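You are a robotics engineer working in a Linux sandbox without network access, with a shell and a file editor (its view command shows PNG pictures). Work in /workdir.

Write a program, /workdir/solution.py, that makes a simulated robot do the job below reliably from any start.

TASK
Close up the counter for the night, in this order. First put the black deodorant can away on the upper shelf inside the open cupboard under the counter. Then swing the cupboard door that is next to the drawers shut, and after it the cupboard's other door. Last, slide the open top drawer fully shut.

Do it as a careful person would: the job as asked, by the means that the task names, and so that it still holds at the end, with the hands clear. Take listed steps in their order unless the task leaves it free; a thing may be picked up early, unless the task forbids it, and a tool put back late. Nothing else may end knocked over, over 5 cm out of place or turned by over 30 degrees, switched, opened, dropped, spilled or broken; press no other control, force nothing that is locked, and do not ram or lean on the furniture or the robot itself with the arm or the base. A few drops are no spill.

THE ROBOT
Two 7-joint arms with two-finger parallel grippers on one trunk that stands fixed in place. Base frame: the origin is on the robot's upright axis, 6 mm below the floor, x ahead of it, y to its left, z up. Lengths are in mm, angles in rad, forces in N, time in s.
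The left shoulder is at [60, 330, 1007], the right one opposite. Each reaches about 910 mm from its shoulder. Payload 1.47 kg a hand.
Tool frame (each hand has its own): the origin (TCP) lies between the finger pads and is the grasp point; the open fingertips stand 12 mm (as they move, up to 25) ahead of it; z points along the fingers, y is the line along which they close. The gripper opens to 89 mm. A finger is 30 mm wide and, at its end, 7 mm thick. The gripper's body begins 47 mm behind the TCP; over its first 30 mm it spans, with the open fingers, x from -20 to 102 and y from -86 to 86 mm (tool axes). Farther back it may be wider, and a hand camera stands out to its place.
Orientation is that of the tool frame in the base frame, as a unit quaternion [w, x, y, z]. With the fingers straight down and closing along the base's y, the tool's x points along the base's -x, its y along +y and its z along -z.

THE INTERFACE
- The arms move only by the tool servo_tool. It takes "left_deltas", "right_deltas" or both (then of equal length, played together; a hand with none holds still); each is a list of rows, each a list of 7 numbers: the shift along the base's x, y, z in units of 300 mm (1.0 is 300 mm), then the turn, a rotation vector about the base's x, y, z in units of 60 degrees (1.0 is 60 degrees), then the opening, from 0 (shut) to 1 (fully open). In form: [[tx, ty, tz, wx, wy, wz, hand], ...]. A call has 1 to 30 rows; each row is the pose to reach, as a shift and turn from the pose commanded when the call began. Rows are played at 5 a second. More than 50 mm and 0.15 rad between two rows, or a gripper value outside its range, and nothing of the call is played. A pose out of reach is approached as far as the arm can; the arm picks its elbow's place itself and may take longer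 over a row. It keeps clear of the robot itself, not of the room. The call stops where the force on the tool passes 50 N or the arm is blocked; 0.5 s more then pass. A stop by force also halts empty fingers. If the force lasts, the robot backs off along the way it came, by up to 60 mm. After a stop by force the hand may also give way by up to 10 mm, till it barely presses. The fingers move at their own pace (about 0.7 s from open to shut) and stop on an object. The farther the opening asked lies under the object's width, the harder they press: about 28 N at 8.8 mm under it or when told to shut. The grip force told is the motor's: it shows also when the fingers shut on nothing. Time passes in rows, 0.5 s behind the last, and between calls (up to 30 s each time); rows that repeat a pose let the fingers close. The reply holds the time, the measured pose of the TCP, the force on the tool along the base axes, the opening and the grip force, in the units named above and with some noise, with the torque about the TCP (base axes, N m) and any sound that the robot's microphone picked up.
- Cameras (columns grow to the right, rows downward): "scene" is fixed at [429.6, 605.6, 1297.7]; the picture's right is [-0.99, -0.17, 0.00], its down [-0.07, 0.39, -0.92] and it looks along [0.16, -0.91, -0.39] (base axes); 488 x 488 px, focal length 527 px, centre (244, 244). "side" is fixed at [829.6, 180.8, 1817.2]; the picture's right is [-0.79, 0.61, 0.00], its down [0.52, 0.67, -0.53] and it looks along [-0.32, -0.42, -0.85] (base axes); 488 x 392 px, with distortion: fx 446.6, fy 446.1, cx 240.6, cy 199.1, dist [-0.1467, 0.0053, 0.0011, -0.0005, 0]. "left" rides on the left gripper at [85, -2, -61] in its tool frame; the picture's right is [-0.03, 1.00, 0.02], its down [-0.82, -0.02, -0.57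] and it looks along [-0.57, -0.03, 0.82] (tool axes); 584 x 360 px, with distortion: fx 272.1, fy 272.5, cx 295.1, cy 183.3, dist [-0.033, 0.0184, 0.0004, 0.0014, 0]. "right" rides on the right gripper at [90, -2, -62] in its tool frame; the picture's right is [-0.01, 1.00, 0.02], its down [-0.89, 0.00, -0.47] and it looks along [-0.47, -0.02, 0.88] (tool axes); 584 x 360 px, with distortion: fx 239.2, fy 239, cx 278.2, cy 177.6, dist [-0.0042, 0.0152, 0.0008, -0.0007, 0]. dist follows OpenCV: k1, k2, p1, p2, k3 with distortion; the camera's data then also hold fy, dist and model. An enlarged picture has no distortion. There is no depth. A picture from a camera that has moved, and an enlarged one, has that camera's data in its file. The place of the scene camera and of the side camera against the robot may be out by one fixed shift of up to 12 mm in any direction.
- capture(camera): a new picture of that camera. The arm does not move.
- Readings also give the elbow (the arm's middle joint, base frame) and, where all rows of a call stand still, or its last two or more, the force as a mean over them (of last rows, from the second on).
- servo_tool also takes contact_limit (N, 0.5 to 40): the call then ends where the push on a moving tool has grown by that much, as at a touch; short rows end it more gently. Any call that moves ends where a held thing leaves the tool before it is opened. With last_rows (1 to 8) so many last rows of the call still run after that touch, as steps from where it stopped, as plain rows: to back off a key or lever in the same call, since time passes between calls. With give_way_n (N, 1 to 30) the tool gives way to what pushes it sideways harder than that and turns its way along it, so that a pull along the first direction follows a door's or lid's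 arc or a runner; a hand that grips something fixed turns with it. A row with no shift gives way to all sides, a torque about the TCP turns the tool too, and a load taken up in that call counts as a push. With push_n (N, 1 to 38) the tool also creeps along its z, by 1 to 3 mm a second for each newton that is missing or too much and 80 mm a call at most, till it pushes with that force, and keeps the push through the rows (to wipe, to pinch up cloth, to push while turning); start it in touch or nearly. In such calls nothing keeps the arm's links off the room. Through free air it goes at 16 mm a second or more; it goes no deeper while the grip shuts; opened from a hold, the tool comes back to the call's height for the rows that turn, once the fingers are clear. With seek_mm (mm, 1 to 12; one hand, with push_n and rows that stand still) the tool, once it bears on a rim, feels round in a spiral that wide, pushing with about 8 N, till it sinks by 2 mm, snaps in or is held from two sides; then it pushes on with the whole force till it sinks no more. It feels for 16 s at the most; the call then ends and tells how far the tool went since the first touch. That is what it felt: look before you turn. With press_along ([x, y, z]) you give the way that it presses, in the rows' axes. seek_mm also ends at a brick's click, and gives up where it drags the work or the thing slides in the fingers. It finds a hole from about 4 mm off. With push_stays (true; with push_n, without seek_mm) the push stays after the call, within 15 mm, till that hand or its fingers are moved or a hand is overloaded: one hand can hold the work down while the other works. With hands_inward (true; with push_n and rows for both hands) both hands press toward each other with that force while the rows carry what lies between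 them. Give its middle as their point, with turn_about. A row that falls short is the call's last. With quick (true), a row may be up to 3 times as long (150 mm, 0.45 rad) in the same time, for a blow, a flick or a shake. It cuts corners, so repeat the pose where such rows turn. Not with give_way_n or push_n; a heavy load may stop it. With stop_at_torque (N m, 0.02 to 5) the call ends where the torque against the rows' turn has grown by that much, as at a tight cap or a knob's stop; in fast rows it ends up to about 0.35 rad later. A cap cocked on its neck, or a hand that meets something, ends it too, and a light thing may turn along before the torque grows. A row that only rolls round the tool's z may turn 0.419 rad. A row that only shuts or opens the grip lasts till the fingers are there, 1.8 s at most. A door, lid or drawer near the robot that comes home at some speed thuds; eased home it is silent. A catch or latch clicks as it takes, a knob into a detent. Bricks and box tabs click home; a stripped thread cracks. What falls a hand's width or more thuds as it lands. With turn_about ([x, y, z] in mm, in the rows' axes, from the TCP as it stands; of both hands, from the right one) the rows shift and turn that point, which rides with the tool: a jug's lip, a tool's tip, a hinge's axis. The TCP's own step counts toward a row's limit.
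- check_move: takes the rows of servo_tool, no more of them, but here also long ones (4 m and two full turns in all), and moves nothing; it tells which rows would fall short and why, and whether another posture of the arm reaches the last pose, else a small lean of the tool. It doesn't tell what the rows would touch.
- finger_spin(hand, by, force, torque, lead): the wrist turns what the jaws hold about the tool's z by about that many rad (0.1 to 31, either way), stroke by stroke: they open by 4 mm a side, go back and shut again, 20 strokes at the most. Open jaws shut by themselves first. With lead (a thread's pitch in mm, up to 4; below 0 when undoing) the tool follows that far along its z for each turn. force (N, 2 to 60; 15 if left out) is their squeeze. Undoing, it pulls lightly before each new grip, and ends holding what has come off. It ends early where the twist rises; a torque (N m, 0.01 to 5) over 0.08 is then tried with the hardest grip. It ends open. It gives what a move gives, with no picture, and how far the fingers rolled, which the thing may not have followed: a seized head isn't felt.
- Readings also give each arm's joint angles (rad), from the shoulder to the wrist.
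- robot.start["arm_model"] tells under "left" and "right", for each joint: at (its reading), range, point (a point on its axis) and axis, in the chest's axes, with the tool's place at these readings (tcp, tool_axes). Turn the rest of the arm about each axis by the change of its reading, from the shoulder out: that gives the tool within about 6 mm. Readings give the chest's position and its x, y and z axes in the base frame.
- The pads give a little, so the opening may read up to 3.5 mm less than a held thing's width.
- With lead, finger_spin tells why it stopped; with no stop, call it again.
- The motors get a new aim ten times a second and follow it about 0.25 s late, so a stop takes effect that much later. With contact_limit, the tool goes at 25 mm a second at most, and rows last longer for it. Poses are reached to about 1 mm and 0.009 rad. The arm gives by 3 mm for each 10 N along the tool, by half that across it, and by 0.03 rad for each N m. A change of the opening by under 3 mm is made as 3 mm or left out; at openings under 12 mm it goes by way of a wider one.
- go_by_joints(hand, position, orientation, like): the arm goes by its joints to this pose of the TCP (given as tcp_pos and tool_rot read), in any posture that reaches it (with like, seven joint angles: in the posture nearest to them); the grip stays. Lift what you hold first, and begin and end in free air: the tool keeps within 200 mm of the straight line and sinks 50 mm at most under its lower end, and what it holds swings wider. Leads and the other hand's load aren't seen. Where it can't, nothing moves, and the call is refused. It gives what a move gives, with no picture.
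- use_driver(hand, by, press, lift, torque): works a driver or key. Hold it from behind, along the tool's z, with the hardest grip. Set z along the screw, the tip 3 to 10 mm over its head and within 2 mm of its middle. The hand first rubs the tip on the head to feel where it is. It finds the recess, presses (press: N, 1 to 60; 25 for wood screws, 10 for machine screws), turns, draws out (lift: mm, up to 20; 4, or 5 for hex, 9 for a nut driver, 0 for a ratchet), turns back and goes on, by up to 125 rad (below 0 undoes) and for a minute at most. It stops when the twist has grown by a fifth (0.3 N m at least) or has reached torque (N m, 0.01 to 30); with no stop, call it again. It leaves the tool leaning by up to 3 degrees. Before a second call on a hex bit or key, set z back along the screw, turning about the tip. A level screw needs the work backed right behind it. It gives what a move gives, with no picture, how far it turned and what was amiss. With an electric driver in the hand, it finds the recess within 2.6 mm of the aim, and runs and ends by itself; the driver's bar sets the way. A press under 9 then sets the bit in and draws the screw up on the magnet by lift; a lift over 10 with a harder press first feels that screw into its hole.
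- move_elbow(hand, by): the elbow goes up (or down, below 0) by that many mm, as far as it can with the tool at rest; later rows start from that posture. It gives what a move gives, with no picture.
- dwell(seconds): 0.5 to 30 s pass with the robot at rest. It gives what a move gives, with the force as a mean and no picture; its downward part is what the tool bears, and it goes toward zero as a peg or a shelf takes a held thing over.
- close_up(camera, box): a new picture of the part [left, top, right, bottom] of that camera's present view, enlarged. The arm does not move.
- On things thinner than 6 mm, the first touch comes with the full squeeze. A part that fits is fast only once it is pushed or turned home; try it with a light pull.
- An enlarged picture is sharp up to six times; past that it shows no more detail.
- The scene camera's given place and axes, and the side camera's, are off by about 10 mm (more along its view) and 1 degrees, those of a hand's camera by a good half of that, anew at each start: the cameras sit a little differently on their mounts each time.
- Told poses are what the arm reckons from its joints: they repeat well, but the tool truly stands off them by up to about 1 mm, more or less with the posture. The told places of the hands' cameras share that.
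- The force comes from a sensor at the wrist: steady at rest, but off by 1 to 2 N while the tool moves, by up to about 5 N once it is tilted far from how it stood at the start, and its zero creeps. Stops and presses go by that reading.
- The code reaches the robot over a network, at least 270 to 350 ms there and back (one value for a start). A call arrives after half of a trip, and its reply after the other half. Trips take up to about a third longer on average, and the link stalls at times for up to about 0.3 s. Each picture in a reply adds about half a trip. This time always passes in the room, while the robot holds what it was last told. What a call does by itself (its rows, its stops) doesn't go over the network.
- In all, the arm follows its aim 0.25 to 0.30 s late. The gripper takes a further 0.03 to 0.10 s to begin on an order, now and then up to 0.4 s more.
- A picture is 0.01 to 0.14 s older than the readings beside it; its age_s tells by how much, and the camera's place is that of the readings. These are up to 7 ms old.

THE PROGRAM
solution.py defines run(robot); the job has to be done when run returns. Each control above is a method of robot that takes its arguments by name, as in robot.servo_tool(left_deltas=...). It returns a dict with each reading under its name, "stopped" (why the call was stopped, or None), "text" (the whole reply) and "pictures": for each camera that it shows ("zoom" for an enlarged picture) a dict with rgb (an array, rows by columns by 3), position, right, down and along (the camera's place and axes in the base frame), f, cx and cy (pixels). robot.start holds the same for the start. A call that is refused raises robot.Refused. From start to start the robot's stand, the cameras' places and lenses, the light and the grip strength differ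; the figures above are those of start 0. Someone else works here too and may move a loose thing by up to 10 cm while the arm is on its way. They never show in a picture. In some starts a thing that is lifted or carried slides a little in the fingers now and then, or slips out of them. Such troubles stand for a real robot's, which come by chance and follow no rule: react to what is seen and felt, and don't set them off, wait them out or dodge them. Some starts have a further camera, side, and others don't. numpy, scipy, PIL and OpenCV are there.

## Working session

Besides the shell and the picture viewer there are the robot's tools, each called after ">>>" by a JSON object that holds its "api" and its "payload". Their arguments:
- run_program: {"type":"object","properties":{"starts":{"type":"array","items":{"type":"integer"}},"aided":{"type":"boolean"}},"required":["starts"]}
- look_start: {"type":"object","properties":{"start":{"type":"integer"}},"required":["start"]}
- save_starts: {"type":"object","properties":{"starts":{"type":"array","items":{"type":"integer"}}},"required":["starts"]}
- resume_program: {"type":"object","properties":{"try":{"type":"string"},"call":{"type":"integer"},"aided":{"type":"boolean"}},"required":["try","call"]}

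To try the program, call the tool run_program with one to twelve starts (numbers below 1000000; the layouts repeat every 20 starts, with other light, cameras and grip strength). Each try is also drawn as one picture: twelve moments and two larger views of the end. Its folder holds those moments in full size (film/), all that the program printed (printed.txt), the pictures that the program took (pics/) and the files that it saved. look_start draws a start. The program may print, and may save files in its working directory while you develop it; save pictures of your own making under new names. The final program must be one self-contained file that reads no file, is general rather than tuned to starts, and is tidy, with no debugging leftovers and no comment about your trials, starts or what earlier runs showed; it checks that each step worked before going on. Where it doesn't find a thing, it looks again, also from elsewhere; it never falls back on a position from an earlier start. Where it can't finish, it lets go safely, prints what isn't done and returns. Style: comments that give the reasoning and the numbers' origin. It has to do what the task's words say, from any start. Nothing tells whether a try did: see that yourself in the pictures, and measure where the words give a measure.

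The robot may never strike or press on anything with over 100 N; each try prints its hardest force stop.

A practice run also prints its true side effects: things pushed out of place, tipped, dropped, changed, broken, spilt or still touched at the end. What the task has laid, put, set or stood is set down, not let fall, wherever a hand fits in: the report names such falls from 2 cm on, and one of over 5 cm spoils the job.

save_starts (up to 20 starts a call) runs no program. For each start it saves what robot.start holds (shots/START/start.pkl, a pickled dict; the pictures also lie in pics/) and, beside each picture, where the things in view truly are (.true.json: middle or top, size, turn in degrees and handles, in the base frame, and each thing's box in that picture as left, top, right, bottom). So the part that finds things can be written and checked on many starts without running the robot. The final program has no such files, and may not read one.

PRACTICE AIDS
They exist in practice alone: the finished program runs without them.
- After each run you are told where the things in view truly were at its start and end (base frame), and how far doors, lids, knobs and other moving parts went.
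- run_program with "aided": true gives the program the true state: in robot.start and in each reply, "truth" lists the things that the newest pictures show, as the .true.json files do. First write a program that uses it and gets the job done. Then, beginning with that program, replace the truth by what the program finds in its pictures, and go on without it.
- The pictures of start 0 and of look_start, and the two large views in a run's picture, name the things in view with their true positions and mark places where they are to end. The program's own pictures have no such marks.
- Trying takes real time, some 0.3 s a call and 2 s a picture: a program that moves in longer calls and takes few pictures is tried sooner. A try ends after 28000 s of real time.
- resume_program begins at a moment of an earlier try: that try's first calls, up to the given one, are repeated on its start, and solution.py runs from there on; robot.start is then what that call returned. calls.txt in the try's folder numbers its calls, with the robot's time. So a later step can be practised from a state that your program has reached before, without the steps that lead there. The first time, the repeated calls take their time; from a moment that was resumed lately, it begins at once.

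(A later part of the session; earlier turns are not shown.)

>>> {"api": "run_program", "payload": {"starts": [48213,90574,131902,257831,364448,419265,503787,622119,708350,814696,877140,965523]}}

```text
start 48213: the program ran to its end; ended at 219 s after 91 calls; force stops 0; side effects: none; picture: runs/032_start48213/film.png
truly, at the start (base frame, mm): deodorant can middle [680.0, -208.0, 920.0], turned 84.0 degrees; left stock cupboard door middle [397.0, 13.0, 507.0], turned to 90.0 degrees (shut 0.0, open 108.0); right stock cupboard door middle [337.0, -546.0, 507.0], turned to 83.9 degrees (shut 0.0, open 108.0); top drawer unit drawer middle [626.0, 201.0, 777.0], slid to 150.0 (shut 0.0, open 475.0)
truly, at the end (base frame, mm): deodorant can middle [643.0, -212.0, 540.0], turned 84.0 degrees; left stock cupboard door middle [538.0, -143.0, 507.0], turned to -0.0 degrees (shut 0.0, open 108.0); right stock cupboard door middle [506.0, -439.0, 507.0], turned to -0.0 degrees (shut 0.0, open 108.0); top drawer unit drawer middle [775.0, 184.0, 777.0], slid to -0.0 (shut 0.0, open 475.0)
truly, parts that move: left stock cupboard door turns from 0 (shut) to 108 (open) degrees: 90 at the start, -0 to 90 on the way, -0 at the end; right stock cupboard door turns from 0 (shut) to 108 (open) degrees: 83.9 at the start, -0 to 83.9 on the way, -0 at the end; top drawer unit drawer slides from 0 (shut) to 475 (open) mm: 150 at the start, -0 to 150 on the way, -0 at the end; second drawer unit drawer slides from 0 (shut) to 475 (open) mm: -0 at the start, -0 to -0 on the way, -0 at the end; third drawer unit drawer slides from 0 (shut) to 475 (open) mm: 0 at the start, 0 to 0 on the way, 0 at the end
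Done: the can is on the upper shelf, and both doors and the drawer are shut.

start 90574: the program ran to its end; ended at 222 s after 91 calls; force stops 0; side effects: none; picture: runs/032_start90574/film.png
truly, at the start (base frame, mm): deodorant can middle [682.0, -201.0, 924.0], turned 87.0 degrees; left stock cupboard door middle [391.0, 5.0, 512.0], turned to 90.0 degrees (shut 0.0, open 108.0); right stock cupboard door middle [362.0, -553.0, 512.0], turned to 82.9 degrees (shut 0.0, open 108.0); top drawer unit drawer middle [610.0, 204.0, 782.0], slid to 150.0 (shut 0.0, open 475.0); lid middle [715.0, 228.0, 1130.0], turned -103.0 degrees
truly, at the end (base frame, mm): deodorant can middle [647.0, -203.0, 544.0], turned 87.0 degrees; left stock cupboard door middle [540.0, -144.0, 512.0], turned to -0.0 degrees (shut 0.0, open 108.0); right stock cupboard door middle [523.0, -441.0, 512.0], turned to -0.0 degrees (shut 0.0, open 108.0); top drawer unit drawer middle [760.0, 196.0, 782.0], slid to -0.0 (shut 0.0, open 475.0)
truly, parts that move: left stock cupboard door turns from 0 (shut) to 108 (open) degrees: 90 at the start, -0 to 90 on the way, -0 at the end; right stock cupboard door turns from 0 (shut) to 108 (open) degrees: 82.9 at the start, -0 to 82.9 on the way, -0 at the end; top drawer unit drawer slides from 0 (shut) to 475 (open) mm: 150 at the start, -0 to 150 on the way, -0 at the end; second drawer unit drawer slides from 0 (shut) to 475 (open) mm: -0 at the start, -0 to -0 on the way, -0 at the end; third drawer unit drawer slides from 0 (shut) to 475 (open) mm: 0 at the start, 0 to 0 on the way, 0 at the end
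Done: the can is on the upper shelf, and both doors and the drawer are shut.

start 131902: the program ran to its end; ended at 224 s after 92 calls; force stops 0; side effects: none; picture: runs/032_start131902/film.png
truly, at the start (base frame, mm): deodorant can middle [665.0, -17.0, 933.0], turned 94.0 degrees; left stock cupboard door middle [351.0, 133.0, 520.0], turned to 83.0 degrees (shut 0.0, open 108.0); right stock cupboard door middle [386.0, -431.0, 520.0], turned to 92.2 degrees (shut 0.0, open 108.0); top drawer unit drawer middle [541.0, 375.0, 790.0], slid to 150.0 (shut 0.0, open 475.0); lid middle [642.0, 412.0, 1138.0], turned -96.0 degrees; orange juice bottle middle [642.0, 412.0, 1026.0], turned -96.0 degrees; deodorant cap middle [713.0, -14.0, 933.0], turned 94.0 degrees
truly, at the end (base frame, mm): deodorant can middle [630.0, -26.0, 553.0], turned 94.0 degrees; left stock cupboard door middle [514.0, 22.0, 520.0], turned to -0.0 degrees (shut 0.0, open 108.0); right stock cupboard door middle [534.0, -275.0, 520.0], turned to -0.0 degrees (shut 0.0, open 108.0); top drawer unit drawer middle [690.0, 385.0, 790.0], slid to -0.0 (shut 0.0, open 475.0); lid middle [642.0, 412.0, 1138.0], turned -96.0 degrees
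truly, parts that move: left stock cupboard door turns from 0 (shut) to 108 (open) degrees: 83 at the start, -0 to 83 on the way, -0 at the end; right stock cupboard door turns from 0 (shut) to 108 (open) degrees: 92.2 at the start, -0 to 92.2 on the way, -0 at the end; top drawer unit drawer slides from 0 (shut) to 475 (open) mm: 150 at the start, -0 to 150 on the way, -0 at the end; second drawer unit drawer slides from 0 (shut) to 475 (open) mm: -0 at the start, -0 to -0 on the way, -0 at the end; third drawer unit drawer slides from 0 (shut) to 475 (open) mm: 0 at the start, 0 to 0 on the way, 0 at the end
Done: the can is on the upper shelf, and both doors and the drawer are shut.

start 257831: the program ran to its end; ended at 221 s after 91 calls; force stops 0; side effects: none; picture: runs/032_start257831/film.png
truly, at the start (base frame, mm): deodorant can middle [691.0, -257.0, 926.0], turned 84.0 degrees; left stock cupboard door middle [407.0, -36.0, 513.0], turned to 90.0 degrees (shut 0.0, open 108.0); right stock cupboard door middle [343.0, -618.0, 513.0], turned to 93.1 degrees (shut 0.0, open 108.0); top drawer unit drawer middle [636.0, 151.0, 782.0], slid to 150.0 (shut 0.0, open 475.0); measuring jug middle [726.0, -501.0, 974.0], turned -52.0 degrees
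truly, at the end (base frame, mm): left stock cupboard door middle [548.0, -193.0, 513.0], turned to -0.0 degrees (shut 0.0, open 108.0); right stock cupboard door middle [516.0, -488.0, 513.0], turned to -0.0 degrees (shut 0.0, open 108.0); top drawer unit drawer middle [785.0, 135.0, 782.0], slid to -0.0 (shut 0.0, open 475.0)
truly, parts that move: left stock cupboard door turns from 0 (shut) to 108 (open) degrees: 90 at the start, -0 to 90 on the way, -0 at the end; right stock cupboard door turns from 0 (shut) to 108 (open) degrees: 93.1 at the start, -0 to 93.1 on the way, -0 at the end; top drawer unit drawer slides from 0 (shut) to 475 (open) mm: 150 at the start, -0 to 150 on the way, -0 at the end; second drawer unit drawer slides from 0 (shut) to 475 (open) mm: -0 at the start, -0 to -0 on the way, -0 at the end; third drawer unit drawer slides from 0 (shut) to 475 (open) mm: 0 at the start, 0 to 0 on the way, 0 at the end
Done: the can is on the upper shelf, and both doors and the drawer are shut.

start 364448: the program ran to its end; ended at 219 s after 91 calls; force stops 0; side effects: none; picture: runs/032_start364448/film.png
truly, at the start (base frame, mm): deodorant can middle [672.0, -317.0, 926.0], turned 84.0 degrees; left stock cupboard door middle [389.0, -116.0, 513.0], turned to 82.2 degrees (shut 0.0, open 108.0); right stock cupboard door middle [329.0, -651.0, 513.0], turned to 82.7 degrees (shut 0.0, open 108.0); top drawer unit drawer middle [607.0, 93.0, 783.0], slid to 161.9 (shut 0.0, open 475.0); measuring jug middle [613.0, -552.0, 975.0], turned -107.0 degrees; lid middle [725.0, 110.0, 1131.0], turned -106.0 degrees
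truly, at the end (base frame, mm): deodorant can middle [639.0, -292.0, 546.0], turned 84.0 degrees; left stock cupboard door middle [530.0, -252.0, 513.0], turned to -0.0 degrees (shut 0.0, open 108.0); right stock cupboard door middle [497.0, -548.0, 513.0], turned to -0.0 degrees (shut 0.0, open 108.0); top drawer unit drawer middle [768.0, 75.0, 783.0], slid to -0.0 (shut 0.0, open 475.0); lid middle [725.0, 110.0, 1131.0], turned -106.0 degrees
truly, parts that move: left stock cupboard door turns from 0 (shut) to 108 (open) degrees: 82.2 at the start, -0 to 82.2 on the way, -0 at the end; right stock cupboard door turns from 0 (shut) to 108 (open) degrees: 82.7 at the start, 0 to 82.7 on the way, -0 at the end; top drawer unit drawer slides from 0 (shut) to 475 (open) mm: 161.9 at the start, -0 to 161.9 on the way, -0 at the end; second drawer unit drawer slides from 0 (shut) to 475 (open) mm: -0 at the start, -0 to -0 on the way, -0 at the end; third drawer unit drawer slides from 0 (shut) to 475 (open) mm: 0 at the start, 0 to 0 on the way, 0 at the end
Done: the can is on the upper shelf, and both doors and the drawer are shut.

start 419265: the program ran to its end; ended at 219 s after 92 calls; force stops 0; side effects: none; picture: runs/032_start419265/film.png
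truly, at the start (base frame, mm): deodorant can middle [718.0, -254.0, 922.0], turned 86.0 degrees; left stock cupboard door middle [425.0, -45.0, 509.0], turned to 90.0 degrees (shut 0.0, open 108.0); right stock cupboard door middle [385.0, -638.0, 509.0], turned to 96.5 degrees (shut 0.0, open 108.0); top drawer unit drawer middle [646.0, 151.0, 778.0], slid to 150.0 (shut 0.0, open 475.0); lid middle [751.0, 174.0, 1127.0], turned -104.0 degrees; orange juice bottle middle [751.0, 174.0, 1014.0], turned -104.0 degrees
truly, at the end (base frame, mm): deodorant can middle [693.0, -268.0, 542.0], turned 86.0 degrees; left stock cupboard door middle [573.0, -196.0, 509.0], turned to -0.0 degrees (shut 0.0, open 108.0); right stock cupboard door middle [552.0, -493.0, 509.0], turned to -0.0 degrees (shut 0.0, open 108.0); top drawer unit drawer middle [796.0, 141.0, 778.0], slid to -0.0 (shut 0.0, open 475.0)
truly, parts that move: left stock cupboard door turns from 0 (shut) to 108 (open) degrees: 90 at the start, -0 to 90 on the way, -0 at the end; right stock cupboard door turns from 0 (shut) to 108 (open) degrees: 96.5 at the start, -0 to 96.5 on the way, -0 at the end; top drawer unit drawer slides from 0 (shut) to 475 (open) mm: 150 at the start, 0 to 150 on the way, -0 at the end; second drawer unit drawer slides from 0 (shut) to 475 (open) mm: -0 at the start, -0 to -0 on the way, -0 at the end; third drawer unit drawer slides from 0 (shut) to 475 (open) mm: 0 at the start, 0 to 0 on the way, 0 at the end
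Done: the can is on the upper shelf, and both doors and the drawer are shut.

start 503787: the program ran to its end; ended at 221 s after 91 calls; force stops 0; side effects: none; picture: runs/032_start503787/film.png
truly, at the start (base frame, mm): deodorant can middle [651.0, -112.0, 926.0], turned 93.0 degrees; left stock cupboard door middle [337.0, 61.0, 514.0], turned to 90.0 degrees (shut 0.0, open 108.0); right stock cupboard door middle [367.0, -535.0, 514.0], turned to 97.5 degrees (shut 0.0, open 108.0); top drawer unit drawer middle [534.0, 283.0, 784.0], slid to 150.0 (shut 0.0, open 475.0); lid middle [635.0, 318.0, 1132.0], turned -97.0 degrees; orange juice bottle middle [635.0, 318.0, 1019.0], turned -97.0 degrees; measuring jug middle [631.0, -381.0, 975.0], turned -23.0 degrees; deodorant cap middle [699.0, -109.0, 926.0], turned 93.0 degrees
truly, at the end (base frame, mm): deodorant can middle [613.0, -122.0, 546.0], turned 93.0 degrees; left stock cupboard door middle [502.0, -71.0, 514.0], turned to -0.0 degrees (shut 0.0, open 108.0); right stock cupboard door middle [517.0, -368.0, 514.0], turned to -0.0 degrees (shut 0.0, open 108.0); top drawer unit drawer middle [683.0, 290.0, 784.0], slid to -0.0 (shut 0.0, open 475.0); lid middle [635.0, 318.0, 1132.0], turned -97.0 degrees
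truly, parts that move: left stock cupboard door turns from 0 (shut) to 108 (open) degrees: 90 at the start, -0 to 90 on the way, -0 at the end; right stock cupboard door turns from 0 (shut) to 108 (open) degrees: 97.5 at the start, -0 to 97.5 on the way, -0 at the end; top drawer unit drawer slides from 0 (shut) to 475 (open) mm: 150 at the start, 0 to 150 on the way, -0 at the end; second drawer unit drawer slides from 0 (shut) to 475 (open) mm: -0 at the start, -0 to -0 on the way, -0 at the end; third drawer unit drawer slides from 0 (shut) to 475 (open) mm: 0 at the start, 0 to 0 on the way, 0 at the end
Done: the can is on the upper shelf, and both doors and the drawer are shut.

start 622119: the program ran to its end; ended at 218 s after 91 calls; force stops 0; side effects: none; picture: runs/032_start622119/film.png
truly, at the start (base frame, mm): deodorant can middle [667.0, -108.0, 931.0], turned 95.0 degrees; top stock cupboard shelf top [815.0, -196.0, 527.0], turned -85.0 degrees; left stock cupboard door middle [346.0, 53.0, 518.0], turned to 90.0 degrees (shut 0.0, open 108.0); right stock cupboard door middle [398.0, -502.0, 518.0], turned to 82.0 degrees (shut 0.0, open 108.0); top drawer unit drawer middle [534.0, 281.0, 788.0], slid to 150.0 (shut 0.0, open 475.0); orange juice bottle middle [634.0, 320.0, 1024.0], turned -95.0 degrees
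truly, at the end (base frame, mm): deodorant can middle [632.0, -117.0, 551.0], turned 96.0 degrees; left stock cupboard door middle [515.0, -73.0, 518.0], turned to -0.0 degrees (shut 0.0, open 108.0); right stock cupboard door middle [541.0, -369.0, 518.0], turned to -0.0 degrees (shut 0.0, open 108.0); top drawer unit drawer middle [683.0, 295.0, 788.0], slid to -0.0 (shut 0.0, open 475.0); lid middle [634.0, 320.0, 1136.0], turned -95.0 degrees
truly, parts that move: left stock cupboard door turns from 0 (shut) to 108 (open) degrees: 90 at the start, -0 to 90 on the way, -0 at the end; right stock cupboard door turns from 0 (shut) to 108 (open) degrees: 82 at the start, 0 to 82 on the way, -0 at the end; top drawer unit drawer slides from 0 (shut) to 475 (open) mm: 150 at the start, -0 to 150 on the way, -0 at the end; second drawer unit drawer slides from 0 (shut) to 475 (open) mm: -0 at the start, -0 to -0 on the way, -0 at the end; third drawer unit drawer slides from 0 (shut) to 475 (open) mm: 0 at the start, 0 to 0 on the way, 0 at the end
Done: the can is on the upper shelf, and both doors and the drawer are shut.

start 708350: the program ran to its end; ended at 244 s after 95 calls; force stops 0; side effects: none; picture: runs/032_start708350/film.png
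truly, at the start (base frame, mm): deodorant can middle [669.0, -70.0, 916.0], turned 92.0 degrees; left stock cupboard door middle [361.0, 109.0, 505.0], turned to 90.0 degrees (shut 0.0, open 108.0); right stock cupboard door middle [380.0, -462.0, 505.0], turned to 87.6 degrees (shut 0.0, open 108.0); top drawer unit drawer middle [562.0, 327.0, 774.0], slid to 150.0 (shut 0.0, open 475.0); lid middle [664.0, 360.0, 1123.0], turned -98.0 degrees; measuring jug middle [689.0, -352.0, 966.0], turned -70.0 degrees; orange juice bottle middle [664.0, 360.0, 1010.0], turned -98.0 degrees
truly, at the end (base frame, mm): deodorant can middle [637.0, -80.0, 536.0], turned 93.0 degrees; left stock cupboard door middle [523.0, -26.0, 505.0], turned to -0.0 degrees (shut 0.0, open 108.0); right stock cupboard door middle [532.0, -323.0, 505.0], turned to -0.0 degrees (shut 0.0, open 108.0); top drawer unit drawer middle [712.0, 331.0, 774.0], slid to -0.0 (shut 0.0, open 475.0)
truly, parts that move: left stock cupboard door turns from 0 (shut) to 108 (open) degrees: 90 at the start, -0 to 90 on the way, -0 at the end; right stock cupboard door turns from 0 (shut) to 108 (open) degrees: 87.6 at the start, -0 to 87.6 on the way, -0 at the end; top drawer unit drawer slides from 0 (shut) to 475 (open) mm: 150 at the start, 0 to 150 on the way, -0 at the end; second drawer unit drawer slides from 0 (shut) to 475 (open) mm: -0 at the start, -0 to -0 on the way, -0 at the end; third drawer unit drawer slides from 0 (shut) to 475 (open) mm: 0 at the start, 0 to 0 on the way, 0 at the end
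Done: the can is on the upper shelf, and both doors and the drawer are shut.

start 814696: the program ran to its end; ended at 226 s after 91 calls; force stops 0; side effects: none; picture: runs/032_start814696/film.png
truly, at the start (base frame, mm): deodorant can middle [693.0, -182.0, 916.0], turned 89.0 degrees; left stock cupboard door middle [393.0, 12.0, 504.0], turned to 90.0 degrees (shut 0.0, open 108.0); right stock cupboard door middle [384.0, -556.0, 504.0], turned to 86.3 degrees (shut 0.0, open 108.0); top drawer unit drawer middle [604.0, 220.0, 774.0], slid to 150.0 (shut 0.0, open 475.0); lid middle [708.0, 248.0, 1122.0], turned -101.0 degrees; orange juice bottle middle [708.0, 248.0, 1009.0], turned -101.0 degrees; deodorant cap middle [740.0, -183.0, 916.0], turned 89.0 degrees; drink can middle [684.0, 347.0, 954.0], turned -60.0 degrees
truly, at the end (base frame, mm): deodorant can middle [658.0, -192.0, 536.0], turned 89.0 degrees; left stock cupboard door middle [548.0, -130.0, 504.0], turned to -0.0 degrees (shut 0.0, open 108.0); right stock cupboard door middle [543.0, -428.0, 504.0], turned to -0.0 degrees (shut 0.0, open 108.0); top drawer unit drawer middle [754.0, 217.0, 774.0], slid to -0.0 (shut 0.0, open 475.0)
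truly, parts that move: left stock cupboard door turns from 0 (shut) to 108 (open) degrees: 90 at the start, -0 to 90 on the way, -0 at the end; right stock cupboard door turns from 0 (shut) to 108 (open) degrees: 86.3 at the start, 0 to 86.3 on the way, -0 at the end; top drawer unit drawer slides from 0 (shut) to 475 (open) mm: 150 at the start, -0 to 150 on the way, -0 at the end; second drawer unit drawer slides from 0 (shut) to 475 (open) mm: -0 at the start, -0 to -0 on the way, -0 at the end; third drawer unit drawer slides from 0 (shut) to 475 (open) mm: 0 at the start, 0 to 0 on the way, 0 at the end
Done: the can is on the upper shelf, and both doors and the drawer are shut.

start 877140: the program ran to its end; ended at 218 s after 91 calls; force stops 0; side effects: none; picture: runs/032_start877140/film.png
truly, at the start (base frame, mm): deodorant can middle [704.0, -535.0, 929.0], turned 51.0 degrees; top stock cupboard shelf top [751.0, -702.0, 526.0], turned -129.0 degrees; left stock cupboard door middle [584.0, -197.0, 517.0], turned to 90.0 degrees (shut 0.0, open 108.0); right stock cupboard door middle [216.0, -654.0, 517.0], turned to 93.5 degrees (shut 0.0, open 108.0); top drawer unit drawer middle [878.0, -163.0, 787.0], slid to 150.0 (shut 0.0, open 475.0); measuring jug middle [511.0, -756.0, 978.0], turned -149.0 degrees
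truly, at the end (base frame, mm): deodorant can middle [612.0, -590.0, 549.0], turned 51.0 degrees; top stock cupboard shelf top [751.0, -702.0, 526.0], turned -129.0 degrees; left stock cupboard door middle [619.0, -405.0, 517.0], turned to -0.0 degrees (shut 0.0, open 108.0); right stock cupboard door middle [433.0, -637.0, 517.0], turned to -0.0 degrees (shut 0.0, open 108.0); top drawer unit drawer middle [995.0, -257.0, 787.0], slid to -0.0 (shut 0.0, open 475.0)
truly, parts that move: left stock cupboard door turns from 0 (shut) to 108 (open) degrees: 90 at the start, -0 to 90 on the way, -0 at the end; right stock cupboard door turns from 0 (shut) to 108 (open) degrees: 93.5 at the start, 0 to 93.5 on the way, -0 at the end; top drawer unit drawer slides from 0 (shut) to 475 (open) mm: 150 at the start, -0 to 150 on the way, -0 at the end; second drawer unit drawer slides from 0 (shut) to 475 (open) mm: -0 at the start, -0 to -0 on the way, -0 at the end; third drawer unit drawer slides from 0 (shut) to 475 (open) mm: 0 at the start, 0 to 0 on the way, 0 at the end
Done: the can is on the upper shelf, and both doors and the drawer are shut.

start 965523: the program ran to its end; ended at 224 s after 91 calls; force stops 0; side effects: none; picture: runs/032_start965523/film.png
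truly, at the start (base frame, mm): deodorant can middle [707.0, -309.0, 918.0], turned 84.0 degrees; top stock cupboard shelf top [835.0, -424.0, 514.0], turned -96.0 degrees; left stock cupboard door middle [424.0, -95.0, 505.0], turned to 87.3 degrees (shut 0.0, open 108.0); right stock cupboard door middle [363.0, -650.0, 505.0], turned to 85.3 degrees (shut 0.0, open 108.0); top drawer unit drawer middle [653.0, 99.0, 775.0], slid to 150.0 (shut 0.0, open 475.0)
truly, at the end (base frame, mm): deodorant can middle [670.0, -314.0, 538.0], turned 84.0 degrees; top stock cupboard shelf top [835.0, -424.0, 514.0], turned -96.0 degrees; left stock cupboard door middle [565.0, -244.0, 505.0], turned to -0.0 degrees (shut 0.0, open 108.0); right stock cupboard door middle [532.0, -540.0, 505.0], turned to -0.0 degrees (shut 0.0, open 108.0); top drawer unit drawer middle [803.0, 83.0, 775.0], slid to -0.0 (shut 0.0, open 475.0)
truly, parts that move: left stock cupboard door turns from 0 (shut) to 108 (open) degrees: 87.3 at the start, -0 to 87.3 on the way, -0 at the end; right stock cupboard door turns from 0 (shut) to 108 (open) degrees: 85.3 at the start, 0 to 85.3 on the way, -0 at the end; top drawer unit drawer slides from 0 (shut) to 475 (open) mm: 150 at the start, 0 to 150 on the way, -0 at the end; second drawer unit drawer slides from 0 (shut) to 475 (open) mm: -0 at the start, -0 to -0 on the way, -0 at the end; third drawer unit drawer slides from 0 (shut) to 475 (open) mm: 0 at the start, 0 to 0 on the way, 0 at the end
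Done: the can is on the upper shelf, and both doors and the drawer are shut.
```

```bash
cd /workdir; python - <<'EOF'
import glob,cv2,numpy as np
ims=[]
for d in ('030_start210','032_start257831'):
    f=sorted(glob.glob(f'runs/{d}/pics/*right.png'));print(len(f),f[-7]);ims.append(cv2.imread(f[-7]))
cv2.imwrite('dev/shelf_check.png',np.hstack(ims))
EOF
md5sum solution.py dev/final_v30.py
```

```text
18 runs/030_start210/pics/065_right.png
17 runs/032_start257831/pics/062_right.png
d20335b23c88677affa56aaf774de04a  solution.py
d20335b23c88677affa56aaf774de04a  dev/final_v30.py
```

View /workdir/dev/shelf_check.png

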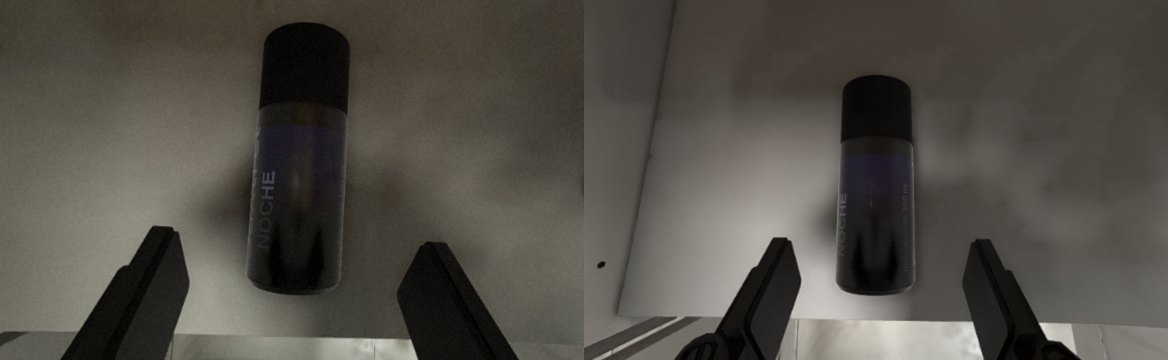

